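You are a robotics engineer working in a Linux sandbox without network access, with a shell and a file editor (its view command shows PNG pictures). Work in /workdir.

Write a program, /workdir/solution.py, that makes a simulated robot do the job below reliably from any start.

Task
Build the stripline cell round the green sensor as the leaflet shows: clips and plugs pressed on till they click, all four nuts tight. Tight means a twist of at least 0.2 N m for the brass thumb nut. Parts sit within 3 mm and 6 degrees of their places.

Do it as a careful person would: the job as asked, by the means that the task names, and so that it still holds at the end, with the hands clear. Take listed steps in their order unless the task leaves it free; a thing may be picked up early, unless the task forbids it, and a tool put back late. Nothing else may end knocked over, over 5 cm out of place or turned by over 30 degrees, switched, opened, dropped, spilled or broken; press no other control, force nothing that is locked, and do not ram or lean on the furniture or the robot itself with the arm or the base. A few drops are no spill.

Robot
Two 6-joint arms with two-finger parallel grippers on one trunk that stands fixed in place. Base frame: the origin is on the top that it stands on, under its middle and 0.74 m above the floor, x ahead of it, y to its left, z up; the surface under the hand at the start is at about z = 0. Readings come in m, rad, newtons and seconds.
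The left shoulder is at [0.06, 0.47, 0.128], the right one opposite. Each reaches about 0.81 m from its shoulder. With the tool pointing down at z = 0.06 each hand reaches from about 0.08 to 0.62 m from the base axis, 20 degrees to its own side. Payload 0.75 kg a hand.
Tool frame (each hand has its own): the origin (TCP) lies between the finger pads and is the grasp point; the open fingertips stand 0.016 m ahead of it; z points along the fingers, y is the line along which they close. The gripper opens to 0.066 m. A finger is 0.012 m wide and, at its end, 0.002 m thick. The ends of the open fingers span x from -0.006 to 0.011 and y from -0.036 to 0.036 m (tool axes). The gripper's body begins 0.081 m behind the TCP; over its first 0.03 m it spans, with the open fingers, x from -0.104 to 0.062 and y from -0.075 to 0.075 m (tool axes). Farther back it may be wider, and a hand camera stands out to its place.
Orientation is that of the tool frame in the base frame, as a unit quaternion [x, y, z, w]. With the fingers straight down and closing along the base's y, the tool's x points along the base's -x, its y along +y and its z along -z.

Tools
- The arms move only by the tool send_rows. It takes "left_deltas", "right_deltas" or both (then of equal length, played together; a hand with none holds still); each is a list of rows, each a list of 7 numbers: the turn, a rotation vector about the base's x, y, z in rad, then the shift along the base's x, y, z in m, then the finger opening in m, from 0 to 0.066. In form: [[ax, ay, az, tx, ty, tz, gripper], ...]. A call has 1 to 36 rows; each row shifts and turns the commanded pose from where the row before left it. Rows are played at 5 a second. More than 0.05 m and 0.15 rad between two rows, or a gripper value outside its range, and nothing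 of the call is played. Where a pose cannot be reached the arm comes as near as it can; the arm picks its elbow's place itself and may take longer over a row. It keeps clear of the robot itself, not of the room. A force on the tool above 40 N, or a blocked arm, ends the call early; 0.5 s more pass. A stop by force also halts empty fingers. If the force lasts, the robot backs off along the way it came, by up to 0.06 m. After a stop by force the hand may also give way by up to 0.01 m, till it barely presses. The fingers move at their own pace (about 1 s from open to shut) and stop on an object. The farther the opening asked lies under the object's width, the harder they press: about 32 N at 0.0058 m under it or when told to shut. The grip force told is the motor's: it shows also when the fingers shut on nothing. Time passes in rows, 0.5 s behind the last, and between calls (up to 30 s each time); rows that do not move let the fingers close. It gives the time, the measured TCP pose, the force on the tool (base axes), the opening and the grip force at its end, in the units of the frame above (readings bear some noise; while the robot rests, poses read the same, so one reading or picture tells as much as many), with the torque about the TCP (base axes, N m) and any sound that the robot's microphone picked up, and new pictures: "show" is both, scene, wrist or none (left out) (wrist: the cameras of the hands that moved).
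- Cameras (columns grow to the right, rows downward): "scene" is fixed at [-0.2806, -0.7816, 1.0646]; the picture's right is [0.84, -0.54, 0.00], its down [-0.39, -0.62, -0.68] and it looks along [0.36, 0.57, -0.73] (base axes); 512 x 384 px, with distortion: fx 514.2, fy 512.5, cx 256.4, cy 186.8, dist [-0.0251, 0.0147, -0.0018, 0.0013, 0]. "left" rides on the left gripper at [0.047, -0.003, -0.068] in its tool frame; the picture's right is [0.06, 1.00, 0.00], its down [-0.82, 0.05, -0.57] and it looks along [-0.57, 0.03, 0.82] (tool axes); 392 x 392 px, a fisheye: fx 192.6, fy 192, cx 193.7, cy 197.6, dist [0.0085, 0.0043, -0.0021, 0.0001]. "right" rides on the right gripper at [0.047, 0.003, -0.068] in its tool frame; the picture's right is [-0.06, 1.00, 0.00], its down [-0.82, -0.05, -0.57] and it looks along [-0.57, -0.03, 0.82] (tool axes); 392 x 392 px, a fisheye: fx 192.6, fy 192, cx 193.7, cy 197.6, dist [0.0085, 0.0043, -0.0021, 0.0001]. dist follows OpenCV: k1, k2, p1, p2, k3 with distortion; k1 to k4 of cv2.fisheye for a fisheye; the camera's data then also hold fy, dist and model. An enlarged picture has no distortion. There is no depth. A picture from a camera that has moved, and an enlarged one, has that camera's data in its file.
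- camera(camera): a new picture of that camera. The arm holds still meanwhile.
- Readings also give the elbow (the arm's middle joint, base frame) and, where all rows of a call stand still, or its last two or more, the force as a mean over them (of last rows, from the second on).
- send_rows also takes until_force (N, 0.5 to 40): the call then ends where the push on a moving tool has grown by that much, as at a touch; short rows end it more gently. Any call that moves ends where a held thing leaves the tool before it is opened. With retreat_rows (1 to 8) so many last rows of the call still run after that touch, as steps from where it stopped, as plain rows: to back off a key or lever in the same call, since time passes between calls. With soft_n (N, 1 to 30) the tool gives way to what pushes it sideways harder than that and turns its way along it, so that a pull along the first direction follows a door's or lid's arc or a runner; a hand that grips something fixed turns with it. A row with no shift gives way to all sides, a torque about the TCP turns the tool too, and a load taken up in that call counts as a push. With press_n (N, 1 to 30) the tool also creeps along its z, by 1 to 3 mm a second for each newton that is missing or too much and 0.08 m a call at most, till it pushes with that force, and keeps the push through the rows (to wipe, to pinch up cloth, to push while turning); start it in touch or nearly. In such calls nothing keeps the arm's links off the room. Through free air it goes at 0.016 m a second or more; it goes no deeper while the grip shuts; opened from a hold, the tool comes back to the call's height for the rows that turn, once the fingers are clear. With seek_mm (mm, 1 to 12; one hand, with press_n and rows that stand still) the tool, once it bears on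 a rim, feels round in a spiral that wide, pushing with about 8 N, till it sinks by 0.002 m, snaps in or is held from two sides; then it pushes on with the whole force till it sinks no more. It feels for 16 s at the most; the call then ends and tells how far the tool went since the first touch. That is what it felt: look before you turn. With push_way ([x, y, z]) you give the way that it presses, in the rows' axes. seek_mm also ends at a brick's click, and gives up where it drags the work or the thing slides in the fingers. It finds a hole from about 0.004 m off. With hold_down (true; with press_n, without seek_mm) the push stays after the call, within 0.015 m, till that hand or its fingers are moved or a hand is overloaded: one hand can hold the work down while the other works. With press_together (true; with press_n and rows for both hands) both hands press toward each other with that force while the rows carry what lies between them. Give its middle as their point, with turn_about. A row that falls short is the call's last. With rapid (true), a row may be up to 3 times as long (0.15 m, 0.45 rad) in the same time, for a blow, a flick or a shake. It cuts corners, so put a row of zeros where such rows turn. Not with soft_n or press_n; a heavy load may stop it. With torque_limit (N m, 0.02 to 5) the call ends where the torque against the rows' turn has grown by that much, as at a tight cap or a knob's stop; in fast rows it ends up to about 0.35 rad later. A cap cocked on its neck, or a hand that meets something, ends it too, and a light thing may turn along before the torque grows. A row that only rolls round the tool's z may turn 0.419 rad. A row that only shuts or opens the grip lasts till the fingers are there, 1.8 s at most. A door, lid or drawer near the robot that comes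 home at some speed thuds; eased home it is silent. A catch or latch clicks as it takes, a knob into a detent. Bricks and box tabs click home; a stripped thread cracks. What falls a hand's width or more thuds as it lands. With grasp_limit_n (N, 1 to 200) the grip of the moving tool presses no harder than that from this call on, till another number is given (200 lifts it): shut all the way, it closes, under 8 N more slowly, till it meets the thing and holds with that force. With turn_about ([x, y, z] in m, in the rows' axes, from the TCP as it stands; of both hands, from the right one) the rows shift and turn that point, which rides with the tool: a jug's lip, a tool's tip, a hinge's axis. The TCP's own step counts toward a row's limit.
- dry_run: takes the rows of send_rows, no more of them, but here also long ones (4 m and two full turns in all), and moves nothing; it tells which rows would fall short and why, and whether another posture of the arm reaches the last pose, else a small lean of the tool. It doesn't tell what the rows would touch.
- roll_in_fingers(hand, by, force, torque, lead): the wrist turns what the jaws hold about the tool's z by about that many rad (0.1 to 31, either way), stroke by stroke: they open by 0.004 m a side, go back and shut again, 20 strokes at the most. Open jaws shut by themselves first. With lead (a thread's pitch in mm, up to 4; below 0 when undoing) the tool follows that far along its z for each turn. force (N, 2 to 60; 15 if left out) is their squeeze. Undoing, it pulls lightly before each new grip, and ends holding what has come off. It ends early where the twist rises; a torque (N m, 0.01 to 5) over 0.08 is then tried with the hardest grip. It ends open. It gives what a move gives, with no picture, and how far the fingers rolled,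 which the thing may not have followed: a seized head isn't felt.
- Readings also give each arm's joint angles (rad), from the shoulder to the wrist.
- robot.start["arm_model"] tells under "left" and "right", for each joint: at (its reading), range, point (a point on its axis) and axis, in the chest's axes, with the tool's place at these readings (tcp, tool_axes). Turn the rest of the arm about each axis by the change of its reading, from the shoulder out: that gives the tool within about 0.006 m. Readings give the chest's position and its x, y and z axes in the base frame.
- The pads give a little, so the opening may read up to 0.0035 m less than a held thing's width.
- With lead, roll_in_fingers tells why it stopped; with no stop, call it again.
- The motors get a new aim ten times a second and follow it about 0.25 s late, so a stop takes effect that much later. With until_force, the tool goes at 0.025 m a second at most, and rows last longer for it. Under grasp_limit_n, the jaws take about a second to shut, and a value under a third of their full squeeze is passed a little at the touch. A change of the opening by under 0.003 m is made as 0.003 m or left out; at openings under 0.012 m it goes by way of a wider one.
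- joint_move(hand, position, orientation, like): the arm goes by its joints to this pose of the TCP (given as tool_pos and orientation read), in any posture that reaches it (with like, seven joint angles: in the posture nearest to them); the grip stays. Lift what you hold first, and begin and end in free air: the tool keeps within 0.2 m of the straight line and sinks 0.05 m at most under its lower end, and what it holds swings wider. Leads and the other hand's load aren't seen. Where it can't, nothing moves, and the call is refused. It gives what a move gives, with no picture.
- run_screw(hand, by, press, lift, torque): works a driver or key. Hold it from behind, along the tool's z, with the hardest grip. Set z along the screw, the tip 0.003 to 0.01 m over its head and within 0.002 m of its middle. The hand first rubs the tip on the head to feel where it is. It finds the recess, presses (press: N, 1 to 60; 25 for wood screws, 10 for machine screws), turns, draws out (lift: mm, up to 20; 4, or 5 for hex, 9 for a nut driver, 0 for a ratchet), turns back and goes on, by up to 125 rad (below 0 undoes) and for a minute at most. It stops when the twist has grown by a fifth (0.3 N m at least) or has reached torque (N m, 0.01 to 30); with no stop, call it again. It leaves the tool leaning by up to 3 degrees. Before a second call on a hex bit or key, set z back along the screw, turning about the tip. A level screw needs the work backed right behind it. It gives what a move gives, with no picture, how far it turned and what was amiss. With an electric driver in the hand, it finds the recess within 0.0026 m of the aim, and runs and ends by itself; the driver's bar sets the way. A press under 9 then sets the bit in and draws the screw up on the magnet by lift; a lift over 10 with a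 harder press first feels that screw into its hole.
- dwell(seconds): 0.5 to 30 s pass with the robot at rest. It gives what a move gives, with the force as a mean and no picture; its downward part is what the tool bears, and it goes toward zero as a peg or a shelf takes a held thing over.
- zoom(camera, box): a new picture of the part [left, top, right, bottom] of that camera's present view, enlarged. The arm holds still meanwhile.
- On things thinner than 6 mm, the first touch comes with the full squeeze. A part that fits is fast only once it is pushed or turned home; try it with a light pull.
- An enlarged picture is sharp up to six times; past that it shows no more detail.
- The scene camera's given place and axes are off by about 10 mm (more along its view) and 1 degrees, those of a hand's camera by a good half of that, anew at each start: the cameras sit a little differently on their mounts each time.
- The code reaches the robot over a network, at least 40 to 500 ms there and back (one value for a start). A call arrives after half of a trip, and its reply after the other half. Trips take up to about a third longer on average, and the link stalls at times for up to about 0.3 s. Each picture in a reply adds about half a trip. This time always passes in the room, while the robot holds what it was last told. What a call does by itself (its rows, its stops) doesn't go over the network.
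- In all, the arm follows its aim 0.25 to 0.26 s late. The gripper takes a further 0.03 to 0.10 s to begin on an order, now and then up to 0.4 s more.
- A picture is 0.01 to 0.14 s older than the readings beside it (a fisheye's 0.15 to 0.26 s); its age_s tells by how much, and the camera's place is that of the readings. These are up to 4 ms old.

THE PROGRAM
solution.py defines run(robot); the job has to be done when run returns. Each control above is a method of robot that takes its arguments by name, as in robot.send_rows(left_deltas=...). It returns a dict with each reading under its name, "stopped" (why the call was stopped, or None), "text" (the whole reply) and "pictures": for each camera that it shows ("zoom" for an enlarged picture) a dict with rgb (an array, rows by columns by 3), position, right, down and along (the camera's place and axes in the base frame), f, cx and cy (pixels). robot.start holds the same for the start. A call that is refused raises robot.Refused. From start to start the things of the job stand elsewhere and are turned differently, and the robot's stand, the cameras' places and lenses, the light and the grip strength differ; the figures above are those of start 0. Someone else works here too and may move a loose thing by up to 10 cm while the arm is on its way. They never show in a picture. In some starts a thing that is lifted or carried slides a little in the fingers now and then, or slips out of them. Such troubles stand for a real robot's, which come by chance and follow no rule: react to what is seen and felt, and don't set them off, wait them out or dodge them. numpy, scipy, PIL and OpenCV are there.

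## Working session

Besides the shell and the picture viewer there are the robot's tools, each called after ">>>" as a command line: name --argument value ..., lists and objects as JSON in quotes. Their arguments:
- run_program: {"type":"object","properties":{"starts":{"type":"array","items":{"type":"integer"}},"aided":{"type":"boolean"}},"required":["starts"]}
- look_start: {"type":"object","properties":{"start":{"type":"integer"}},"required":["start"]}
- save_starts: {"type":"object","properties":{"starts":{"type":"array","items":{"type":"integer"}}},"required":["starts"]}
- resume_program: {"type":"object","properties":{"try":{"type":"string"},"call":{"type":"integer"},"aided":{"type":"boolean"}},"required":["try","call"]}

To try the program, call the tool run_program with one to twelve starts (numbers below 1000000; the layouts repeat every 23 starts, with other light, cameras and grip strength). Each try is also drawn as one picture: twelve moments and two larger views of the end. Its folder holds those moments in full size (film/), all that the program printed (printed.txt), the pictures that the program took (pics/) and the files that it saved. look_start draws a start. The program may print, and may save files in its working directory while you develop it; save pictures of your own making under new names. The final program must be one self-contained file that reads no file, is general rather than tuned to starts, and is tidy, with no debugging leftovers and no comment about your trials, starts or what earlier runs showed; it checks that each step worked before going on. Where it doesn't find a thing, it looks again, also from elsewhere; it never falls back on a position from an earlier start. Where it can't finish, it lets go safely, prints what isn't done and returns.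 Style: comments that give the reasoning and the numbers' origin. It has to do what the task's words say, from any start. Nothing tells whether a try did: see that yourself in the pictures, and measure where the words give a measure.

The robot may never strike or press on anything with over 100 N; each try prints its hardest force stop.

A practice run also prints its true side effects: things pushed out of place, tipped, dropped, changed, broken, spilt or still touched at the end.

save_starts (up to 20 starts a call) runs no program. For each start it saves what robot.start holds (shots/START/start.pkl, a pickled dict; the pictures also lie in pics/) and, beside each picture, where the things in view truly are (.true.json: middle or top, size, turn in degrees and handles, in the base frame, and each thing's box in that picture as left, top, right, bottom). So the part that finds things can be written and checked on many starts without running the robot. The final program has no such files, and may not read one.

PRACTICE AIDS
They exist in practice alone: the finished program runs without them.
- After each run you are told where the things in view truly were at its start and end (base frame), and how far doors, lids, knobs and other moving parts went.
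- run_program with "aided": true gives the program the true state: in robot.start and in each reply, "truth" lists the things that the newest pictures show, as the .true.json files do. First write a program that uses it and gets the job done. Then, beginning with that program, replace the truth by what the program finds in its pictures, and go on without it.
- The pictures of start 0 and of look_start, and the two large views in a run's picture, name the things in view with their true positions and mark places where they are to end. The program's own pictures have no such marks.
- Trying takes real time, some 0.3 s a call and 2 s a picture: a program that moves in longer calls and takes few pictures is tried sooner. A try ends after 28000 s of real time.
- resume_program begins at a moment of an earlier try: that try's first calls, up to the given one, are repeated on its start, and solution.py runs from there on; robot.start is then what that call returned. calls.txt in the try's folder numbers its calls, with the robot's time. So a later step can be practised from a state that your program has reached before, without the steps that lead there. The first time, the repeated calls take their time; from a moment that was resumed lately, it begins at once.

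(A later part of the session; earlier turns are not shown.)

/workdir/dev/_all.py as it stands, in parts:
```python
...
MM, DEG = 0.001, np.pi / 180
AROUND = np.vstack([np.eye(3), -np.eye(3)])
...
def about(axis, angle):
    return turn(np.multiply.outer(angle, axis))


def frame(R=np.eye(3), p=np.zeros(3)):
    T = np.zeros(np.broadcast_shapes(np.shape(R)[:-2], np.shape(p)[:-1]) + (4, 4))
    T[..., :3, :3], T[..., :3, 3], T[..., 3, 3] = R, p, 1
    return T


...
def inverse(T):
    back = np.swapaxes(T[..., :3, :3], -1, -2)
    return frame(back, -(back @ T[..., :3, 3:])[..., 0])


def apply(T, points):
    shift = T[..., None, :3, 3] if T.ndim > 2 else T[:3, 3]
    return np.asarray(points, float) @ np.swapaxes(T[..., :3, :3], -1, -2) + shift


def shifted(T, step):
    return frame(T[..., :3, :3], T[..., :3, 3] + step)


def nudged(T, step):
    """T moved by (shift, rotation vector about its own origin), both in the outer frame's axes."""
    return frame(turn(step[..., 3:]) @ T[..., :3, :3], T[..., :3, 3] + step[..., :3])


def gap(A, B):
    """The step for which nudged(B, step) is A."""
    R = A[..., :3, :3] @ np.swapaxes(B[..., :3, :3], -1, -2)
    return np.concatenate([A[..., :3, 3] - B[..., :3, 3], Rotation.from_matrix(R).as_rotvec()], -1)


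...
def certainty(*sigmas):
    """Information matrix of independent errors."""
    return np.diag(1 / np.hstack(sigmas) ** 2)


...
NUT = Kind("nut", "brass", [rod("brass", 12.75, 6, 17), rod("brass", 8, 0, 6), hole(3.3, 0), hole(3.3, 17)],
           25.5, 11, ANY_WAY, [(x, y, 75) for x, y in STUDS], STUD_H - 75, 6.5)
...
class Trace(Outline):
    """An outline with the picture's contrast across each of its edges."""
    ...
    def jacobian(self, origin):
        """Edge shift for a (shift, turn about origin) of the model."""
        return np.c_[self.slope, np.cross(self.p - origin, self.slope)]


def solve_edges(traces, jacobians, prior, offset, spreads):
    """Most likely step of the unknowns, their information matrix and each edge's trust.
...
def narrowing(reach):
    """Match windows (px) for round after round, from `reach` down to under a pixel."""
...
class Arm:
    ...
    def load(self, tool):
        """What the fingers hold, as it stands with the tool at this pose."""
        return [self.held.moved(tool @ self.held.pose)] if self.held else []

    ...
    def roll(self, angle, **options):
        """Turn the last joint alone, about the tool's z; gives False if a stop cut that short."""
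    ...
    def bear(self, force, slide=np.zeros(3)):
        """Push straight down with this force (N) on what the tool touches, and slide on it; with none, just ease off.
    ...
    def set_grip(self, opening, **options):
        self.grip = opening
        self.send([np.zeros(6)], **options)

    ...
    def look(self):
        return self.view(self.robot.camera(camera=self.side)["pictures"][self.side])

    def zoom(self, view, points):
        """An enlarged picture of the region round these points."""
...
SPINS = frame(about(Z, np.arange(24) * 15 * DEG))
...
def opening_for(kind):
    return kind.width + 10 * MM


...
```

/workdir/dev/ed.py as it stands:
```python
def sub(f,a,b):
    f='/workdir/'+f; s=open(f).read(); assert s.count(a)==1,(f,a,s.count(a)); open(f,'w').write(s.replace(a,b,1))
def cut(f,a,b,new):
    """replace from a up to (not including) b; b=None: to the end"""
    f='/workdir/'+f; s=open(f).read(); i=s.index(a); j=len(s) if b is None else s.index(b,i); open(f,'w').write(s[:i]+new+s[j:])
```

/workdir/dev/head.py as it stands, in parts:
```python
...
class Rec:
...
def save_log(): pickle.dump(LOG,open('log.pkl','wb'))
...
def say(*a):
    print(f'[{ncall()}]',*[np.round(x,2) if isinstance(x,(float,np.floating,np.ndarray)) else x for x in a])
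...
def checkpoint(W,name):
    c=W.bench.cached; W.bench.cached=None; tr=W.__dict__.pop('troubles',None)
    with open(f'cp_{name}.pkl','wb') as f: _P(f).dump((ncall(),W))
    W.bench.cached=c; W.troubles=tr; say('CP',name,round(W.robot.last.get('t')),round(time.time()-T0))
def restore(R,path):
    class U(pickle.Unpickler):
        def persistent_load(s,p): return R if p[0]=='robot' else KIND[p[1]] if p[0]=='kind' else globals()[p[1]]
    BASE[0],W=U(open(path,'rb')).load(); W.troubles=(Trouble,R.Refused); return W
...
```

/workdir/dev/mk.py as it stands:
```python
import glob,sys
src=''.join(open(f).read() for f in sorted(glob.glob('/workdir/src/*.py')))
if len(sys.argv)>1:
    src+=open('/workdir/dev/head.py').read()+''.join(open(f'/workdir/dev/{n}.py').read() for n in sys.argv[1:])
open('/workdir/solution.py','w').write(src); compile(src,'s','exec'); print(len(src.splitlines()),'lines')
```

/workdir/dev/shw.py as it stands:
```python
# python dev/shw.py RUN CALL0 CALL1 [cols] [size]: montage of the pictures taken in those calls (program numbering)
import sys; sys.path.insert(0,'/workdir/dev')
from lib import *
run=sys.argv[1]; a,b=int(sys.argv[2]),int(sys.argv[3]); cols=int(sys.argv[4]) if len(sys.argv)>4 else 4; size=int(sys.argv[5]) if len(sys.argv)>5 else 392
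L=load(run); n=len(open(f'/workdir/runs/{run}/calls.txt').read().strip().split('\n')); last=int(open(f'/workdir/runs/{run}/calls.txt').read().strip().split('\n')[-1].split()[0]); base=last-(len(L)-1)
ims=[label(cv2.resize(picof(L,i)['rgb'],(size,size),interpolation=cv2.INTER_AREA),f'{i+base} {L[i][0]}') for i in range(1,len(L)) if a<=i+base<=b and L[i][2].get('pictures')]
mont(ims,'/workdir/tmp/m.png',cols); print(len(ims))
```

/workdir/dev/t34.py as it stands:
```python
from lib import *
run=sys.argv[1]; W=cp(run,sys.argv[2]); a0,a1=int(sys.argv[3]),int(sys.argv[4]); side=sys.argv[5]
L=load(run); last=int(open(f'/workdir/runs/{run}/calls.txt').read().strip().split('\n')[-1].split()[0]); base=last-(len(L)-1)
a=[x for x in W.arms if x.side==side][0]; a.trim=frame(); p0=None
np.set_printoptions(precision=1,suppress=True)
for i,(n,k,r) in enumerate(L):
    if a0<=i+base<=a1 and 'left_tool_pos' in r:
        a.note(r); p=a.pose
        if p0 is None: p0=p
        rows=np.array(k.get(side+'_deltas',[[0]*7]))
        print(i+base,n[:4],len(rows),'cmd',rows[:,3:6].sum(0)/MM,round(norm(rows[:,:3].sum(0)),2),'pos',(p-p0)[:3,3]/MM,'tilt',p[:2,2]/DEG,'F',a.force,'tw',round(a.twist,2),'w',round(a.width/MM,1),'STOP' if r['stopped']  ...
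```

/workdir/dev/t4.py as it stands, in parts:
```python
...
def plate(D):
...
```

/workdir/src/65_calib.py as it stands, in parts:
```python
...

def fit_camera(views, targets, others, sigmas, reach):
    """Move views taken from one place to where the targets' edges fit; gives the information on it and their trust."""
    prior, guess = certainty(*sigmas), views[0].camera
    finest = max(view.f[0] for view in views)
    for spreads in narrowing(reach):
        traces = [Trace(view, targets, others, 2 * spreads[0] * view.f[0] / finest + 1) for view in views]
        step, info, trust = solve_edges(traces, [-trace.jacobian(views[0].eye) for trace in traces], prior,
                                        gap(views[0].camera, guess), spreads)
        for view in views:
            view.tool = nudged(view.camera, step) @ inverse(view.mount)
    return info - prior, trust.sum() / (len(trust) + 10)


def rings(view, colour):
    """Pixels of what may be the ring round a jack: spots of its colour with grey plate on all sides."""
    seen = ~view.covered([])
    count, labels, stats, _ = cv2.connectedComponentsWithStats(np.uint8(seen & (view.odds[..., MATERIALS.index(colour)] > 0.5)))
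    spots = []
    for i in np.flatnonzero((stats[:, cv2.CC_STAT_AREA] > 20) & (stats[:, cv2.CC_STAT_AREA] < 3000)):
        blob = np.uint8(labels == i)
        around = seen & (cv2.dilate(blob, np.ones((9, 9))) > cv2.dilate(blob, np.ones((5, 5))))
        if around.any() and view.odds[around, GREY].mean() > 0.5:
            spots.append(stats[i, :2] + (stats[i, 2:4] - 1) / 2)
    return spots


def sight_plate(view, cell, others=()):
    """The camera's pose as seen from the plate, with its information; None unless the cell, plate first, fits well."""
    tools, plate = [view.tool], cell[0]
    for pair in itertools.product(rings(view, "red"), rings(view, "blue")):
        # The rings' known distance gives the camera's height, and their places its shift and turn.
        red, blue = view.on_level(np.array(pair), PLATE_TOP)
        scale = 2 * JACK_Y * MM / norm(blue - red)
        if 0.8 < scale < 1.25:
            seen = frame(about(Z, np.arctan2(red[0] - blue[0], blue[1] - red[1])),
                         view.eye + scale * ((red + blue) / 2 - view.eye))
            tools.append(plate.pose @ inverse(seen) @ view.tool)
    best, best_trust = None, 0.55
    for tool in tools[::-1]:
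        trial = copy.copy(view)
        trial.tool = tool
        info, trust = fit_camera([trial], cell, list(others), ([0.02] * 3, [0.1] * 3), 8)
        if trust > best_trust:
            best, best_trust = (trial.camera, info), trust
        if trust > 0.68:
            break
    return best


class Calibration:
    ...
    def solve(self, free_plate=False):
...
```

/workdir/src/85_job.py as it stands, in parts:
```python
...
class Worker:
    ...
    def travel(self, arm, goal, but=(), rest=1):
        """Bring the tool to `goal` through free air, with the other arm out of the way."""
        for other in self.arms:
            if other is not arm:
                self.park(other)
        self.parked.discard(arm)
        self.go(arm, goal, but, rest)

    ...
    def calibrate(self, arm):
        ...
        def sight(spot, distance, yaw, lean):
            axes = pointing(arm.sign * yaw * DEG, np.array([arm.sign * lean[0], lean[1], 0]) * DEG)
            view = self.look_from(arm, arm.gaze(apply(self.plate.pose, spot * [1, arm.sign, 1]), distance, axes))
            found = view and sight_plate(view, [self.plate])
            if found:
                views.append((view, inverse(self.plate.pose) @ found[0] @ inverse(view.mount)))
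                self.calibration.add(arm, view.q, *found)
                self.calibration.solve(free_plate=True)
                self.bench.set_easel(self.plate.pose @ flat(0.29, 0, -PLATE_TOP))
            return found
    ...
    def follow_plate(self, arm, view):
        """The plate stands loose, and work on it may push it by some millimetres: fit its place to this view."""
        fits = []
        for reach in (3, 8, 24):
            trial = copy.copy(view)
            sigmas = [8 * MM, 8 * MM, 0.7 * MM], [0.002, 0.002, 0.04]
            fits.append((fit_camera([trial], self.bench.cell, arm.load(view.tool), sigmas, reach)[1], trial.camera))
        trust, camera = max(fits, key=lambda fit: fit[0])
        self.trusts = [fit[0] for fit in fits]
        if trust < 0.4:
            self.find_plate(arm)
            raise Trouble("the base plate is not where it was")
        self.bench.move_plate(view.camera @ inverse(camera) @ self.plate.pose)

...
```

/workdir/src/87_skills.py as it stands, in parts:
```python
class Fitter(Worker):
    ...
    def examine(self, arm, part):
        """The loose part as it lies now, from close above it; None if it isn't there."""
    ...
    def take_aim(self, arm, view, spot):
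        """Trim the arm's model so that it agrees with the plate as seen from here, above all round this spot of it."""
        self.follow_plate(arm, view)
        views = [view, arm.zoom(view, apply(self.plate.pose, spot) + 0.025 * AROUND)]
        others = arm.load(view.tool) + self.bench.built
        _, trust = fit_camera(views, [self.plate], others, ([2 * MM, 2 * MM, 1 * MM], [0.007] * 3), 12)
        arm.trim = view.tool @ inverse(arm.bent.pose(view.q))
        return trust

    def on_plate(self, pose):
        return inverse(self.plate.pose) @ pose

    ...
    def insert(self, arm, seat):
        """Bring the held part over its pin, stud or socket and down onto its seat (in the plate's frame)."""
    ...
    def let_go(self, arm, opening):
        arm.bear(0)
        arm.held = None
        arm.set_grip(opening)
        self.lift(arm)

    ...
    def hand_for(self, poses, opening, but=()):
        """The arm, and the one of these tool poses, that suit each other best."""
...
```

>>> resume_program --try "037_start1" --call 421

```text
start 1: the program ran to its end; ended at 792 s after 189 calls; force stops 0; side effects: none; picture: runs/038_start1/film.png
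truly, at the start (base frame, m): pillar middle [0.386, 0.239, 0.044], turned 175.0 degrees; pillar middle [0.382, 0.187, 0.044], turned 175.0 degrees; pillar middle [0.334, 0.243, 0.044], turned 175.0 degrees; pillar middle [0.33, 0.191, 0.044], turned 175.0 degrees; white insulator middle [0.521, 0.109, 0.017], turned 115.0 degrees; white insulator middle [0.342, 0.344, 0.017], turned 37.0 degrees; green sensor middle [0.067, -0.294, 0.009], turned -16.0 degrees; copper strip middle [0.457, 0.115, 0.013], turned -90.0 degrees; cell roof middle [0.469, -0.118, 0.026], turned -87.0 degrees; brass thumb nut middle [0.412, -0.262, 0.009], turned -84.0 degrees; brass thumb nut middle [0.347, -0.357, 0.009], turned -26.0 degrees; brass thumb nut middle [0.227, -0.226, 0.017], turned 180.0 degrees; brass thumb nut middle [0.479, -0.298, 0.009], turned -114.0 degrees; contact clip middle [0.255, 0.304, 0.008], turned 100.0 degrees; contact clip middle [0.167, 0.324, 0.008], turned 15.0 degrees; blue attenuator middle [0.252, -0.276, 0.033], turned 53.0 degrees
truly, at the end (base frame, m): pillar middle [0.229, 0.027, 0.048], turned 178.0 degrees; pillar middle [0.34, 0.025, 0.048], turned -175.0 degrees; white insulator middle [0.286, 0.064, 0.029], turned 22.0 degrees; copper strip middle [0.284, -0.026, 0.047], turned -91.0 degrees; cell roof middle [0.283, -0.026, 0.098], turned -91.0 degrees; brass thumb nut middle [0.227, -0.077, 0.098], turned 161.0 degrees; brass thumb nut middle [0.34, 0.025, 0.101], turned 67.0 degrees; brass thumb nut middle [0.229, 0.027, 0.101], turned 131.0 degrees; brass thumb nut middle [0.339, -0.079, 0.097], turned 24.0 degrees; contact clip middle [0.285, 0.064, 0.056], turned 54.0 degrees; blue attenuator middle [0.252, -0.276, 0.033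], turned 53.0 degrees; red load middle [0.186, -0.344, 0.009], turned -143.0 degrees; cell base middle [0.284, -0.026, 0.05], turned -91.0 degrees; brass nut board middle [0.253, -0.252, 0.004], turned -90.0 degrees; coaxial plug holder middle [0.35, -0.27, 0.007], turned -90.0 degrees; roof rest middle [0.469, -0.118, 0.006], turned -87.0 degrees
22 w 18.4 [-2.  3. -5.]
[433] A1 pos [-0.3 -0.4  3.7] q 2.12 lag -0.0 tw 0.05 w 25.3 [-5. -8.  0.]
[437] A2 pos [-0.3 -0.4  3.4] q 2.11 lag 0.0 tw 0.07 w 25.6 [-6. -8.  1.]
[441] A3 pos [-0.9  1.   2.5] q 2.12 lag 0.0 tw 0.14 w 24.4 [-5. -5. -2.]
[445] A4 pos [-0.5 -0.4  2.8] q 2.11 lag 0.01 tw 0.14 w 24.4 [-4. -7.  0.]
[449] A5 pos [-0.4 -0.1  4.3] q 2.12 lag -0.0 tw 0.12 w 24.4 [-3. -5. -0.]
[452] firm pos [-0.5  0.3  6.3] q -2.88 lag -0.0 tw -0.04 w 23.8 [-0. -0.  2.]
[472] steps 0.03 0.14/0.05/23.8 0.09/0.05/23.8 0.15/0.12/23.8 0.1/0.1/23.8 0.06/0.08/23.8 0.1/0.13/23.8 0.1/0.15/23.8 0.12/0.13/23.8 0.11/0.13/23.8 0.17/0.15/23.8 0.13/0.16/23.8 0.11/0.15/23.8 0.11/0.16/23.8 0.09/0.13/23.8 0.1/0.13/23.8 0.09/0.07/23.8 n 20
[472] after pos [-0.2 -0.   6. ] q -2.29 lag 0.01 tw 0.09 w 23.8 [-0. -0.  1.]
[488] steps -0.02 -0.1/0.03/23.8 -0.1/-0.05/23.8 -0.12/0.0/23.8 -0.06/0.0/23.8 -0.15/0.0/23.8 -0.07/-0.01/23.8 -0.13/-0.02/23.8 -0.08/-0.0/23.8 -0.11/0.01/23.8 -0.09/0.02/23.8 -0.08/-0.02/23.8 -0.11/0.01/23.8 -0.11/-0.05/23.8 -0.06/-0.06/23.8 n 14
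[488] after pos [-0.2  0.1  5.9] q -2.56 lag -0.01 tw -0.06 w 23.8 [-4. -6. -1.]
[508] steps 0.03 0.13/0.09/23.8 0.14/0.14/23.8 0.12/0.11/23.8 0.14/0.15/23.8 0.06/0.09/23.8 0.13/0.19/23.8 0.14/0.18/23.8 0.12/0.15/23.8 0.15/0.15/23.8 0.09/0.12/23.8 0.14/0.17/23.8 0.13/0.16/23.8 0.13/0.12/23.8 0.13/0.18/23.8 0.15/0.17/23.8 0.11/0.15/23.8 n 20
[508] after pos [-0.1 -0.1  5.7] q -1.98 lag 0.01 tw 0.11 w 23.8 [3. 3. 5.]
[513]   seen nut r [-2.6 -0.7 -4.   0.6  0.8] 0.65 U 89.34
[516]   plate [-0.3 -4.3 -1.3] [0.65 0.65 0.65] trim [-0.3  0.3  0.1 -0.   0.1 -0. ] 0.68
[518] at pos [ 0.  -0.8 -0.4] q -2.88 lag 0.0 tw -0.02 w 35.8 [ 0.  1. -4.]
[519] shut pos [-0.5 -1.   0. ] q -2.88 lag 0.0 tw -0.08 w 23.8 [-1. -0. -2.]
[521] B0 pos [ 2.8 -0.3 -2.1] q 2.12 lag 0.0 tw 0.13 w 23.8 [ 0. -1.  3.]
[526] B1 pos [ 3.3 -1.2  1.6] q 2.13 lag 0.0 tw 0.12 w 24.0 [-1. -2. -0.]
[530] B2 pos [ 3.2 -1.3  0.3] q 2.13 lag 0.0 tw 0.1 w 24.0 [-1. -5.  0.]
[603] steps 0.08 0.09/-0.04/24.0 0.05/-0.11/24.0 0.13/-0.03/24.0 0.08/-0.05/24.0 0.11/-0.07/24.0 0.1/-0.06/24.0 0.09/-0.06/24.0 0.05/-0.08/24.0 0.04/-0.08/24.0 0.12/0.0/24.0 0.08/-0.0/24.0 0.15/-0.02/24.0 0.12/0.03/24.0 0.14/0.04/24.0 0.13/0.08/24.0 0.14/0.08/24.0 n 70
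[603] after pos [ 0.7 -3.   0. ] q 2.72 lag 0.01 tw 0.14 w 24.0 [ 0. -3. -0.]
[608]   seen nut r [-0.1 -0.9 -2.5 -0.1 -0.1] 0.59 U 90.95
[610]   plate [-0.7 -0.7 -0.1] [0.57 0.57 0.57] trim [-0.2  2.  -0.4  0.3 -0.2 -0.3] 0.58
```

```bash
cd /workdir && head -12 runs/038_start1/printed.txt | cut -c1-220; cd dev; python t34.py 038_start1 ../../037_start1/cp_nuts 0 0 right 2>/dev/null; cp ../runs/037_start1/cp_nuts.pkl ../runs/038_start1/; python t34.py 038_start1 nuts 425 452 right | cut -c1-150; python shw.py 038_start1 422 610 4 392
```

```text
[424]   plate [-2.2  0.4 -0.4] [0.6 0.6 0.6] trim [-0.8  4.7 -0.6  0.6  0.1 -0.2] 0.59
[427] at pos [-0.1 -0.3 -1.6] q -2.89 lag 0.01 tw 0.12 w 35.8 [ 1.  2. -3.]
[428] shut pos [-3.7  2.4 -1.4] q -2.88 lag 0.0 tw 0.05 w 25.3 [-2. -2.  0.]
[429] A0 pos [-8.8 13.4  6.2] q 2.12 lag 0.0 tw 0.22 w 18.4 [-2.  3. -5.]
[433] A1 pos [-0.3 -0.4  3.7] q 2.12 lag -0.0 tw 0.05 w 25.3 [-5. -8.  0.]
[437] A2 pos [-0.3 -0.4  3.4] q 2.11 lag 0.0 tw 0.07 w 25.6 [-6. -8.  1.]
[441] A3 pos [-0.9  1.   2.5] q 2.12 lag 0.0 tw 0.14 w 24.4 [-5. -5. -2.]
[445] A4 pos [-0.5 -0.4  2.8] q 2.11 lag 0.01 tw 0.14 w 24.4 [-4. -7.  0.]
[449] A5 pos [-0.4 -0.1  4.3] q 2.12 lag -0.0 tw 0.12 w 24.4 [-3. -5. -0.]
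[452] firm pos [-0.5  0.3  6.3] q -2.88 lag -0.0 tw -0.04 w 23.8 [-0. -0.  2.]
[472] steps 0.03 0.14/0.05/23.8 0.09/0.05/23.8 0.15/0.12/23.8 0.1/0.1/23.8 0.06/0.08/23.8 0.1/0.13/23.8 0.1/0.15/23.8 0.12/0.13/23.8 0.11/0.13/23.8 0.17/0.15/23.8 0.13/0.16/23.8 0.11/0.15/23.8 0.11/0.16/23.8 0.09/0.13/23
[472] after pos [-0.2 -0.   6. ] q -2.29 lag 0.01 tw 0.09 w 23.8 [-0. -0.  1.]
425 send 5 cmd [ -3.3  -3.5 -43.1] 0.02 pos [0. 0. 0.] tilt [-0.1 -0.5] F [-0.1 -0.9  7.1] tw -0.06 w 36.0 
426 send 2 cmd [0.8 1.9 3.9] 0.01 pos [0.1 0.1 0.3] tilt [ 0.  -0.9] F [-4.3 -6.7  1.2] tw -0.09 w 35.8 
427 send 2 cmd [-0.3  1.  11.8] 0.03 pos [-0.3  0.3  0.5] tilt [-0.1 -0.8] F [ 1.   1.6 -2.6] tw -0.12 w 35.8 
428 send 1 cmd [0. 0. 0.] 0.0 pos [-3.9  3.1  0.7] tilt [-0.2 -0.6] F [-1.5 -1.5  0.1] tw -0.05 w 25.3 
429 send 13 cmd [0. 0. 0.] 5.0 pos [-8.9 14.1  8.2] tilt [1.4 0.7] F [-1.5  3.  -4.7] tw -0.22 w 18.4 
430 send 1 cmd [0. 0. 0.] 0.0 pos [-0.9  3.4  6.6] tilt [ 1.1 -0.5] F [1.6 2.2 0.9] tw -0.08 w 35.4 
431 send 13 cmd [0. 0. 0.] 5.0 pos [-2.5  0.8  4.6] tilt [ 0.1 -0.4] F [-3.6 -4.2 -3.4] tw 0.09 w 35.4 
432 send 1 cmd [0. 0. 0.] 0.0 pos [-1.6  0.2  4.9] tilt [ 0.2 -0.4] F [-2.7 -3.6  0.4] tw -0.01 w 25.3 
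433 send 13 cmd [0. 0. 0.] 5.0 pos [-0.5  0.4  5.8] tilt [ 1.1 -0.7] F [-5.2 -8.   0. ] tw -0.05 w 25.3 
434 send 1 cmd [0. 0. 0.] 0.0 pos [-0.6  0.1  7. ] tilt [ 1.  -0.8] F [-5.4 -7.6 -1.4] tw -0.02 w 35.2 
435 send 13 cmd [0. 0. 0.] 5.0 pos [-2.6  1.2  7. ] tilt [ 0.1 -0.1] F [-2.9 -3.2 -1. ] tw 0.09 w 35.2 
436 send 1 cmd [0. 0. 0.] 0.0 pos [-0.7  0.8  7.6] tilt [0.3 0. ] F [-3.8 -6.5 -0.3] tw 0.04 w 25.3 
437 send 13 cmd [0. 0. 0.] 5.0 pos [-0.5  0.4  5.5] tilt [ 1.2 -0.8] F [-5.5 -7.7  1.1] tw -0.07 w 25.6 
438 send 1 cmd [0. 0. 0.] 0.0 pos [-0.5  0.5  7. ] tilt [ 1.2 -0.8] F [-4.8 -8.6 -2.9] tw -0.08 w 35.5 
439 send 13 cmd [0. 0. 0.] 5.0 pos [-3.2  1.7  8.1] tilt [ 0.1 -0.2] F [-4.8 -5.4 -0.2] tw 0.07 w 35.5 
440 send 1 cmd [0. 0. 0.] 0.0 pos [-1.   0.6  8.2] tilt [ 0.2 -0.1] F [-1.2 -3.1  0.6] tw 0.0 w 25.6 
441 send 13 cmd [0. 0. 0.] 5.0 pos [-1.1  1.7  4.6] tilt [ 1.3 -0.8] F [-4.9 -5.4 -1.7] tw -0.14 w 24.4 
442 send 1 cmd [0. 0. 0.] 0.0 pos [-2.3  1.6  4.8] tilt [ 0.8 -0.9] F [-3.  -3.7 -1.2] tw -0.09 w 35.4 
443 send 13 cmd [0. 0. 0.] 5.0 pos [-2.7  1.4  5.2] tilt [ 0.1 -0.2] F [-4.8 -5.1 -2.3] tw 0.09 w 35.4 
444 send 1 cmd [0. 0. 0.] 0.0 pos [-1.3  0.2  5.4] tilt [ 0.1 -0.2] F [-5.7 -7.2  0.3] tw 0.04 w 24.4 
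445 send 13 cmd [0. 0. 0.] 5.0 pos [-0.7  0.3  5. ] tilt [ 1.2 -0.9] F [-3.5 -7.3  0.3] tw -0.14 w 24.4 
446 send 1 cmd [0. 0. 0.] 0.0 pos [-1.7  0.7  5.3] tilt [ 0.9 -0.8] F [-4.2 -5.7 -1.9] tw -0.1 w 35.4 
447 send 13 cmd [0. 0. 0.] 5.0 pos [-2.4  0.9  6.4] tilt [ 0.1 -0.2] F [-4.3 -5.8 -1.1] tw 0.08 w 35.4 
448 send 1 cmd [0. 0. 0.] 0.0 pos [-1.1  0.4  7.1] tilt [ 0.1 -0.2] F [-4.7 -6.6 -0.3] tw 0.03 w 24.6 
449 send 13 cmd [0. 0. 0.] 5.0 pos [-0.6  0.6  6.4] tilt [ 1.2 -0.8] F [-3.  -4.8 -0.2] tw -0.12 w 24.4 
450 send 1 cmd [0. 0. 0.] 0.0 pos [-0.9  0.1  6.4] tilt [ 1.1 -1. ] F [-4.3 -5.4 -1.6] tw -0.05 w 35.4 
451 send 13 cmd [0. 0. 0.] 5.0 pos [-3.   2.2  8.4] tilt [ 0.2 -0. ] F [-5.  -5.8 -0.4] tw 0.03 w 35.4 
452 send 1 cmd [0. 0. 0.] 0.0 pos [-0.6  1.1  8.4] tilt [ 0.4 -0. ] F [-0.5 -0.1  1.7] tw 0.04 w 23.8 
12
```

View /workdir/tmp/m.png

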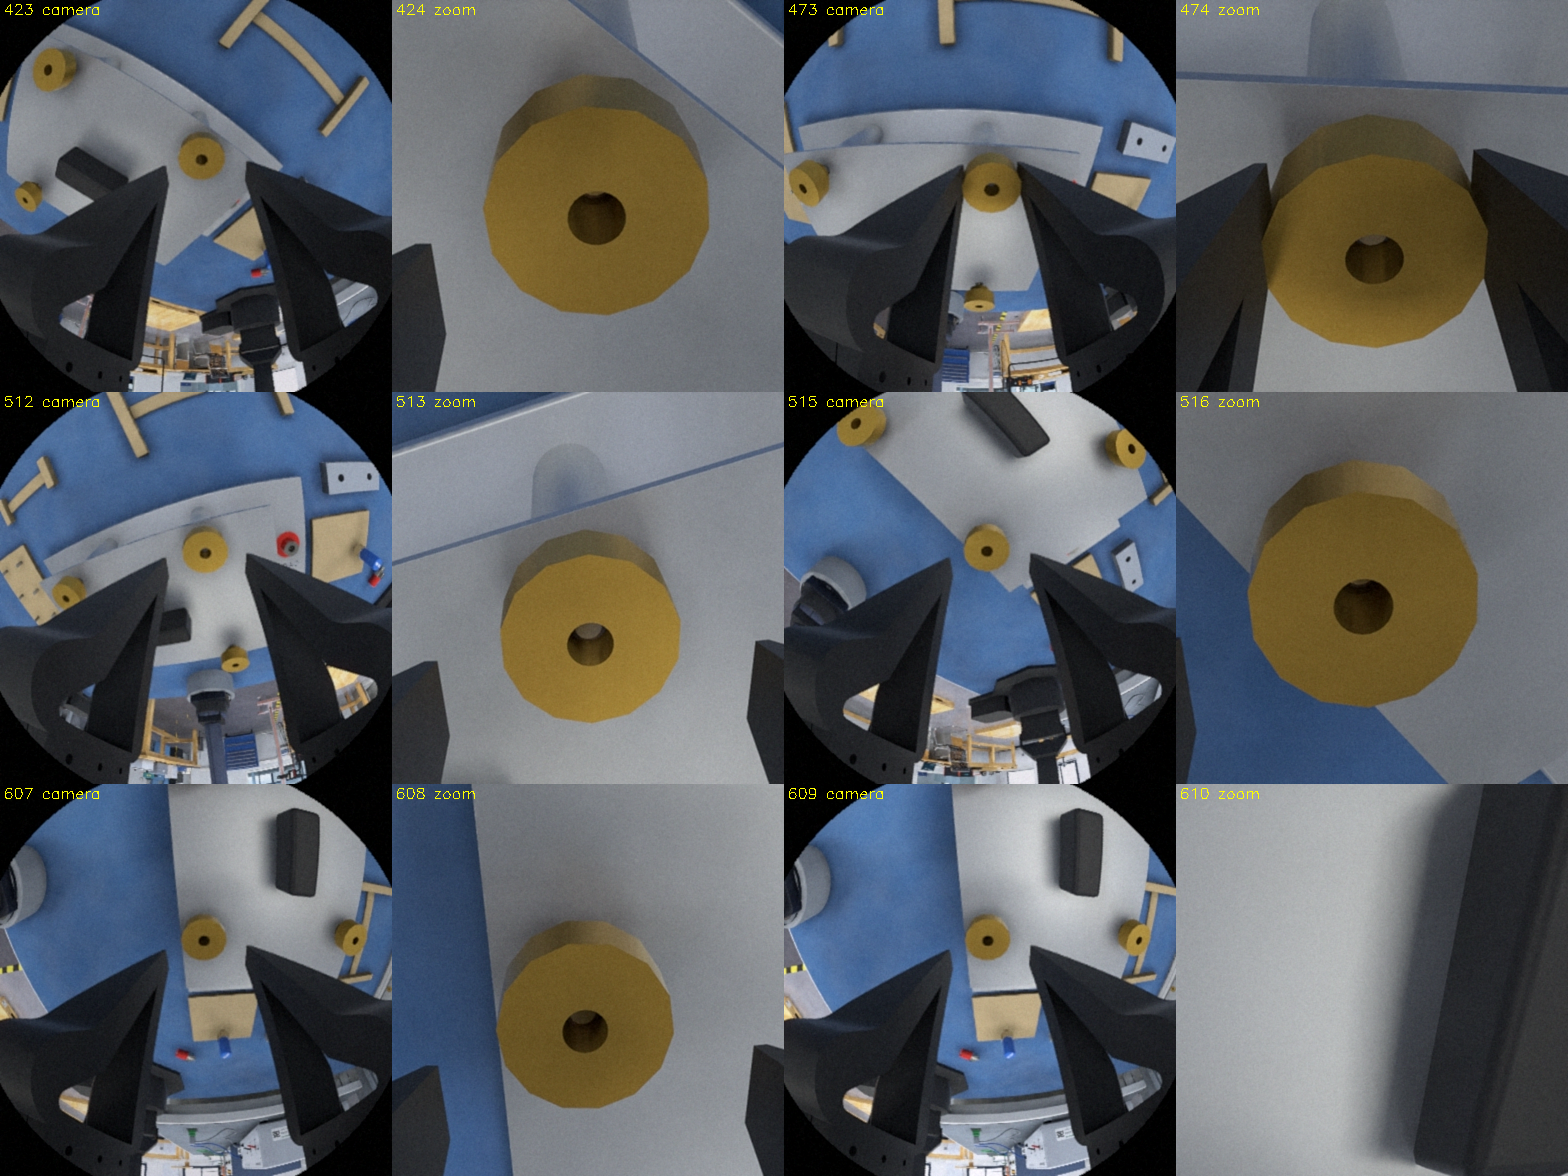

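```bash
cd /workdir && python - <<'E'
import sys; sys.path.insert(0,'dev')
from ed import *
cut('src/65_calib.py','def fit_camera(','def rings(','''def fit_camera(view, targets, others, prior, reach):
    """Move the view to where the targets' edges, up to `reach` px off, fit; gives what they tell of it, and their trust."""
    guess = view.camera
    for spreads in narrowing(reach):
        trace = Trace(view, targets, others, 2 * spreads[0] + 1)
        step, info, trust = solve_edges([trace], [-trace.jacobian(view.eye)], prior, gap(view.camera, guess), spreads)
        view.tool = nudged(view.camera, step) @ inverse(view.mount)
    return info - prior, trust.sum() / (len(trust) + 10)


''')
sub('src/65_calib.py','fit_camera([trial], cell, list(others), ([0.02] * 3, [0.1] * 3), 8)','fit_camera(trial, cell, others, certainty([0.02] * 3, [0.1] * 3), 8)')
sub('src/65_calib.py','def sight_plate(view, cell, others=()):','def sight_plate(view, cell, others):')
sub('src/85_job.py','sight_plate(view, [self.plate])','sight_plate(view, [self.plate], [])')
sub('src/85_job.py','''        fits = []
        for reach in (3, 8, 24):
            trial = copy.copy(view)
            sigmas = [8 * MM, 8 * MM, 0.7 * MM], [0.002, 0.002, 0.04]
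            fits.append((fit_camera([trial], self.bench.cell, arm.load(view.tool), sigmas, reach)[1], trial.camera))
''','''        fits, prior = [], certainty(8 * MM, 8 * MM, 0.7 * MM, 0.002, 0.002, 0.04)
        for reach in (3, 8, 24):
            trial = copy.copy(view)
            fits.append((fit_camera(trial, self.bench.cell, arm.load(view.tool), prior, reach)[1], trial.camera))
''')
cut('src/87_skills.py','        views = [view, arm.zoom(view, apply(self.plate.pose','    def on_plate','''        prior = certainty([1.5 * MM] * 3, [0.007] * 3)
        info, _ = fit_camera(view, self.bench.cell, arm.load(view.tool), prior, 3)
        arm.trim = view.tool @ inverse(arm.bent.pose(view.q))
        # The parts that are on have about 0.5 mm of play, so only the plate's own pins and studs count close up.
        prior = np.linalg.inv(np.linalg.inv(prior + info) + np.diag(np.square([0.7 * MM, 0.7 * MM, 0, 0, 0, 0])))
        view = arm.zoom(view, apply(self.plate.pose, spot) + 0.025 * AROUND)
        _, trust = fit_camera(view, [self.plate], arm.load(view.tool) + self.bench.built, prior, 12)
        arm.trim = view.tool @ inverse(arm.bent.pose(view.q))
        return trust

''')
E
cat > dev/m5.py <<'E'
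def run(robot):
    R=Rec(robot)
    try:
        W=restore(R,'/workdir/runs/037_start1/cp_nuts.pkl')
        nuts=[p for p in W.bench.built if p.kind is NUT]
        def rep(a,t): say(t,'pos',((a.pose-P0[0])[:3,3]/MM).round(1),'tw',round(-a.twist,2),'w',round(a.width/MM,1),a.force.round(0))
        P0=[None]
        def start(nut,off):
            g=frame(about(Y,np.pi),Z*7*MM)@frame(p=-np.array([off,0,11])*MM)
            arm,pose=W.hand_for(nut.pose@SPINS@g,opening_for(NUT),[nut])
            q=arm.bent.solve(pose); pose=pose@frame(p=X*off*MM)@frame(about(Z,-2.9-q[5]*arm.chain.senses[5]))@frame(p=-X*off*MM)
            arm.grip=opening_for(NUT); W.travel(arm,shifted(pose,Z*0.04)); W.follow_plate(arm,arm.look())
            seen=W.examine(arm,nut); pose=shifted(pose,seen.middle-nut.middle); P0[0]=pose
            arm.reach(pose,1.2*MM,1.5*MM); arm.set_grip(0); rep(arm,'shut'); return arm
        for j,nut in enumerate(nuts):
            arm=start(nut,0.8); done=False; tot=0
            arm.bear(4 if j%2 else 0)
            for k in range(9):
                out=[]
                if k<3: arm.roll(5.0); tot+=5
                else:
                    for i in range(25):
                        arm.roll(0.2); tot+=0.2; out.append(round(-arm.twist,2))
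                        if -arm.twist>0.22: done=True; break
                    say('   ',' '.join(f'{100*x:.0f}' for x in out))
                rep(arm,f'{j}.{k} {tot:.1f}')
                if k==0: arm.bear(0)
                if done: break
                arm.set_grip(opening_for(NUT)); arm.roll(-5.0); arm.set_grip(0)
            for d,n in ((0.03,4),(-0.015,8),(0.03,7)):
                out=[]
                for i in range(n):
                    arm.roll(d); out.append(f'{-100*arm.twist:.0f}/{arm.width/MM:.1f}')
                    if -arm.twist>0.36: break
                say(d,' '.join(out))
            rep(arm,'end'); W.let_go(arm,opening_for(NUT)); W.examine(arm,nut)
        checkpoint(W,'tight')
    finally: save_log()
E
python dev/mk.py spies m5
```

```text
2292 lines
```

>>> resume_program --try "037_start1" --call 421

```text
start 1: the program ran to its end; ended at 1159 s after 565 calls; force stops 0; side effects: none; picture: runs/039_start1/film.png
truly, at the start (base frame, m): pillar middle [0.386, 0.239, 0.044], turned 175.0 degrees; pillar middle [0.382, 0.187, 0.044], turned 175.0 degrees; pillar middle [0.334, 0.243, 0.044], turned 175.0 degrees; pillar middle [0.33, 0.191, 0.044], turned 175.0 degrees; white insulator middle [0.521, 0.109, 0.017], turned 115.0 degrees; white insulator middle [0.342, 0.344, 0.017], turned 37.0 degrees; green sensor middle [0.067, -0.294, 0.009], turned -16.0 degrees; copper strip middle [0.457, 0.115, 0.013], turned -90.0 degrees; cell roof middle [0.469, -0.118, 0.026], turned -87.0 degrees; brass thumb nut middle [0.412, -0.262, 0.009], turned -84.0 degrees; brass thumb nut middle [0.347, -0.357, 0.009], turned -26.0 degrees; brass thumb nut middle [0.227, -0.226, 0.017], turned 180.0 degrees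; brass thumb nut middle [0.479, -0.298, 0.009], turned -114.0 degrees; contact clip middle [0.255, 0.304, 0.008], turned 100.0 degrees; contact clip middle [0.167, 0.324, 0.008], turned 15.0 degrees; blue attenuator middle [0.252, -0.276, 0.033], turned 53.0 degrees
truly, at the end (base frame, m): pillar middle [0.34, -0.072, 0.048], turned 180.0 degrees; white insulator middle [0.284, -0.11, 0.029], turned 52.0 degrees; copper strip middle [0.283, -0.02, 0.047], turned -90.0 degrees; cell roof middle [0.283, -0.021, 0.097], turned -90.0 degrees; brass thumb nut middle [0.228, -0.073, 0.095], turned -95.0 degrees; brass thumb nut middle [0.339, 0.032, 0.095], turned 47.0 degrees; brass thumb nut middle [0.227, 0.031, 0.095], turned 109.0 degrees; brass thumb nut middle [0.34, -0.072, 0.099], turned -84.0 degrees; contact clip middle [0.284, -0.111, 0.056], turned -162.0 degrees; blue attenuator middle [0.252, -0.276, 0.033], turned 53.0 degrees; red load middle [0.186, -0.344, 0.009], turned -143.0 degrees; cell base middle [0.284, -0.021, 0.05], turned -90.0 degrees; septum rest middle [0.457, 0.115, 0.006], turned -90.0 degrees; cell parts board middle [0.304, 0.221, 0.01], turned -94.0 degrees; roof rest middle [0.469, -0.118, 0.006], turned -87.0 degrees; coaxial plug holder middle [0.35, -0.27, 0.007], turned -90.0 degrees
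11.  -2.]
[660] 2.1 10.0 pos [ 0.8 -1.   2.4] tw 0.05 w 23.8 [ -4. -12.  -0.]
[664] 2.2 15.0 pos [ 0.9 -1.   2.9] tw 0.09 w 23.8 [ -3. -10.  -1.]
[692]     13 10 10 11 9 11 10 10 11 8 12 12 9 7 9 10 10 13 7 12 10 14 8 14 9
[692] 2.3 20.0 pos [ 0.  -0.4  4.3] tw 0.09 w 23.8 [-4. -8. -0.]
[720]     8 11 9 9 6 15 9 11 11 8 9 12 10 12 9 12 15 14 9 10 9 12 7 12 14
[720] 2.4 25.0 pos [ 0.2 -0.4  5.2] tw 0.14 w 23.8 [-1. -3.  1.]
[748]     9 10 13 8 12 7 11 15 10 11 8 10 9 7 13 10 9 12 9 12 12 13 9 10 9
[748] 2.5 30.0 pos [ 0.  -0.2  4.7] tw 0.09 w 23.8 [-2. -6.  0.]
[776]     11 10 9 13 11 13 9 9 10 8 11 12 9 8 12 10 11 14 12 12 9 12 12 10 12
[776] 2.6 35.0 pos [-0.1  0.   4.6] tw 0.12 w 23.8 [ -3. -11.   1.]
[793]     11 14 11 9 11 11 8 7 12 10 10 10 13 28
[793] 2.7 37.8 pos [-0.6 -0.7  4.2] tw 0.28 w 23.8 [2. 4. 5.]
[797] 0.03 32/23.8 30/23.8 34/23.8 35/23.8
[805] -0.02 4/23.8 -14/23.8 -21/23.8 -22/23.8 -29/23.8 -32/23.8 -28/23.8 -29/23.8
[809] 0.03 23/23.8 29/23.8 33/23.8 39/23.8
[809] end pos [-0.1  0.5  4.1] tw 0.39 w 23.8 [ 0. -3. -0.]
[814]   seen nut r [ 0.1  1.2 -5.4  0.  -0.1] 0.59 U 88.01
[819]   seen nut l [-0.5  1.3  0.5 -0.  -0.2] 0.6 U 93.93
[823] shut pos [-0.4  0.3 -0.1] tw 0.03 w 24.0 [ 3. -5.  0.]
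[824]     bear 4 [ 0.1  0.8 -0.2]  [-4.8  9.2  3.2]
[825] 3.0 5.0 pos [-1.9 -1.9 -1.3] tw 0.09 w 23.8 [ 0. -2.  7.]
[830] 3.1 10.0 pos [-0.7 -1.4 -1.2] tw 0.07 w 23.8 [ 0. -2.  0.]
[834] 3.2 15.0 pos [ 0.3 -1.3 -3.4] tw 0.11 w 23.8 [ 4. -8.  0.]
[862]     10 10 10 10 7 7 9 10 10 11 11 9 11 10 12 13 16 11 11 13 10 13 14 16 11
[862] 3.3 20.0 pos [ 0.1 -1.1 -2.9] tw 0.11 w 23.8 [ 4. -8.  1.]
[890]     12 11 11 11 12 12 12 13 15 9 9 18 10 13 13 14 12 10 9 11 11 12 9 12 10
[890] 3.4 25.0 pos [-1.1 -1.3 -3.2] tw 0.1 w 23.8 [  6. -12.   2.]
[918]     11 8 13 9 10 8 10 11 15 13 9 8 13 10 10 17 14 11 8 10 13 9 9 11 7
[918] 3.5 30.0 pos [-0.  -1.  -1.6] tw 0.07 w 23.8 [-4.  7. -1.]
[946]     12 13 11 9 14 11 13 10 6 13 10 14 11 13 12 12 10 15 12 11 14 8 10 11 11
[946] 3.6 35.0 pos [ 0.5 -0.9  0.8] tw 0.11 w 23.8 [-1.  3.  0.]
[963]     8 10 9 6 12 10 12 13 11 11 12 11 20 27
[963] 3.7 37.8 pos [ 0.7 -1.6 -0.9] tw 0.27 w 23.8 [-1.  0.  0.]
[967] 0.03 26/23.8 31/23.8 36/23.8 37/23.8
[975] -0.02 5/23.8 -20/23.8 -29/23.8 -29/23.8 -28/23.8 -30/23.8 -22/23.8 -26/23.8
[981] 0.03 21/23.8 28/23.8 35/23.8 33/23.8 35/23.8 41/23.8
[981] end pos [-0.  -1.  -0.9] tw 0.41 w 23.8 [ 3. -6.  1.]
[986]   seen nut l [ 0.1  2.2 -5.  -0.3  0.1] 0.62 U 88.45
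[986] CP tight 1159 1810
```

```bash
cd /workdir && cut -c1-150 runs/039_start1/printed.txt | head -60
```

```text
[425]   seen nut r [ 1.1  1.   0.8 -0.  -0.6] 0.58 U 94.2
[428] shut pos [-1.2  0.5 -0.6] tw 0.08 w 24.9 [-1. -3.  4.]
[430] 0.0 5.0 pos [-2.7  1.1 -1.2] tw 0.1 w 24.9 [-3. -3. -7.]
[435] 0.1 10.0 pos [-2.5  0.5 -0. ] tw 0.16 w 24.9 [-6. -8.  1.]
[439] 0.2 15.0 pos [-2.2  0.   1.3] tw 0.06 w 24.8 [-7. -8.  0.]
[458]     12 11 11 11 9 10 12 15 15 13 10 15 15 15 20 23
[458] 0.3 18.2 pos [-3.5 -0.5  1.2] tw 0.23 w 23.8 [-0. -1.  3.]
[462] 0.03 16/23.8 18/23.8 15/23.8 16/23.8
[470] -0.02 -11/23.8 -16/23.8 -19/23.8 -18/23.8 -19/23.8 -15/23.8 -15/23.8 -9/23.8
[477] 0.03 12/23.8 10/23.8 13/23.8 11/23.8 18/23.8 11/23.8 11/23.8
[477] end pos [-3.4 -0.1  1.2] tw 0.11 w 23.8 [-7. -8. -0.]
[482]   seen nut r [ 1.6  2.4 -1.3  0.3  0.4] 0.64 U 92.15
[486]   seen nut r [ 0.7 -0.1  1.2  0.1 -0.5] 0.58 U 94.58
[488] shut pos [-0.6 -0.2 -1. ] tw -0.1 w 24.0 [1. 1. 5.]
[489]     bear 4 [-0.1 -0.  -0.1]  [0.6 1.6 6.4]
[490] 1.0 5.0 pos [ 3.6  0.7 -2.2] tw 0.1 w 24.0 [ 1. -2.  1.]
[495] 1.1 10.0 pos [ 4.8 -1.6 -1.9] tw 0.07 w 23.8 [ 2. -2.  0.]
[499] 1.2 15.0 pos [ 4.8 -1.6 -1.4] tw 0.06 w 23.8 [-0. -4.  0.]
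[527]     15 15 15 9 11 12 13 12 16 11 14 11 13 10 5 8 7 9 7 10 6 8 10 7 8
[527] 1.3 20.0 pos [ 3.7 -1.  -0.7] tw 0.08 w 24.0 [-1. -3. -0.]
[555]     11 12 8 8 10 10 9 11 15 11 8 13 13 10 11 10 6 9 6 11 7 7 11 12 11
[555] 1.4 25.0 pos [ 3.3 -1.1 -1.2] tw 0.11 w 24.0 [-0. -4. -2.]
[583]     13 12 13 9 6 12 12 6 13 13 9 9 8 12 9 11 10 6 11 6 1 9 11 9 14
[583] 1.5 30.0 pos [ 3.2 -1.2 -1.4] tw 0.14 w 24.0 [3. 2. 0.]
[611]     13 13 8 11 14 12 6 12 9 14 12 5 10 12 9 6 8 9 4 9 9 7 15 9 12
[611] 1.6 35.0 pos [ 3.3 -1.2 -1.2] tw 0.12 w 24.0 [-0. -2. -0.]
[627]     10 10 12 12 11 11 16 10 11 8 20 19 34
[627] 1.7 37.6 pos [ 0.7  5.2 -1.9] tw 0.34 w 24.1 [3. 6. 1.]
[628] 0.03 38/24.1
[636] -0.02 1/24.1 -6/24.1 -15/24.1 -17/24.1 -29/24.1 -29/24.1 -29/24.1 -32/24.1
[640] 0.03 20/24.1 27/24.1 32/24.1 40/24.1
[640] end pos [ 0.7  3.4 -1.6] tw 0.4 w 24.1 [2. 4. 0.]
[645]   seen nut r [-0.5 -0.6 -5.3 -0.1  0. ] 0.63 U 88.16
[649]   seen nut r [ 0.6 -0.2  0.7 -0.1 -0.6] 0.61 U 94.16
[653] shut pos [ 0.9 -0.2  0.8] tw 0.1 w 23.8 [1. 1. 0.]
[655] 2.0 5.0 pos [-0.2  0.1  0.1] tw 0.07 w 23.8 [ -4. -11.  -2.]
[660] 2.1 10.0 pos [ 0.8 -1.   2.4] tw 0.05 w 23.8 [ -4. -12.  -0.]
[664] 2.2 15.0 pos [ 0.9 -1.   2.9] tw 0.09 w 23.8 [ -3. -10.  -1.]
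[692]     13 10 10 11 9 11 10 10 11 8 12 12 9 7 9 10 10 13 7 12 10 14 8 14 9
[692] 2.3 20.0 pos [ 0.  -0.4  4.3] tw 0.09 w 23.8 [-4. -8. -0.]
[720]     8 11 9 9 6 15 9 11 11 8 9 12 10 12 9 12 15 14 9 10 9 12 7 12 14
[720] 2.4 25.0 pos [ 0.2 -0.4  5.2] tw 0.14 w 23.8 [-1. -3.  1.]
[748]     9 10 13 8 12 7 11 15 10 11 8 10 9 7 13 10 9 12 9 12 12 13 9 10 9
[748] 2.5 30.0 pos [ 0.  -0.2  4.7] tw 0.09 w 23.8 [-2. -6.  0.]
[776]     11 10 9 13 11 13 9 9 10 8 11 12 9 8 12 10 11 14 12 12 9 12 12 10 12
[776] 2.6 35.0 pos [-0.1  0.   4.6] tw 0.12 w 23.8 [ -3. -11.   1.]
[793]     11 14 11 9 11 11 8 7 12 10 10 10 13 28
[793] 2.7 37.8 pos [-0.6 -0.7  4.2] tw 0.28 w 23.8 [2. 4. 5.]
[797] 0.03 32/23.8 30/23.8 34/23.8 35/23.8
[805] -0.02 4/23.8 -14/23.8 -21/23.8 -22/23.8 -29/23.8 -32/23.8 -28/23.8 -29/23.8
[809] 0.03 23/23.8 29/23.8 33/23.8 39/23.8
[809] end pos [-0.1  0.5  4.1] tw 0.39 w 23.8 [ 0. -3. -0.]
[814]   seen nut r [ 0.1  1.2 -5.4  0.  -0.1] 0.59 U 88.01
[819]   seen nut l [-0.5  1.3  0.5 -0.  -0.2] 0.6 U 93.93
[823] shut pos [-0.4  0.3 -0.1] tw 0.03 w 24.0 [ 3. -5.  0.]
[824]     bear 4 [ 0.1  0.8 -0.2]  [-4.8  9.2  3.2]
[825] 3.0 5.0 pos [-1.9 -1.9 -1.3] tw 0.09 w 23.8 [ 0. -2.  7.]
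[830] 3.1 10.0 pos [-0.7 -1.4 -1.2] tw 0.07 w 23.8 [ 0. -2.  0.]
[834] 3.2 15.0 pos [ 0.3 -1.3 -3.4] tw 0.11 w 23.8 [ 4. -8.  0.]
[862]     10 10 10 10 7 7 9 10 10 11 11 9 11 10 12 13 16 11 11 13 10 13 14 16 11
```

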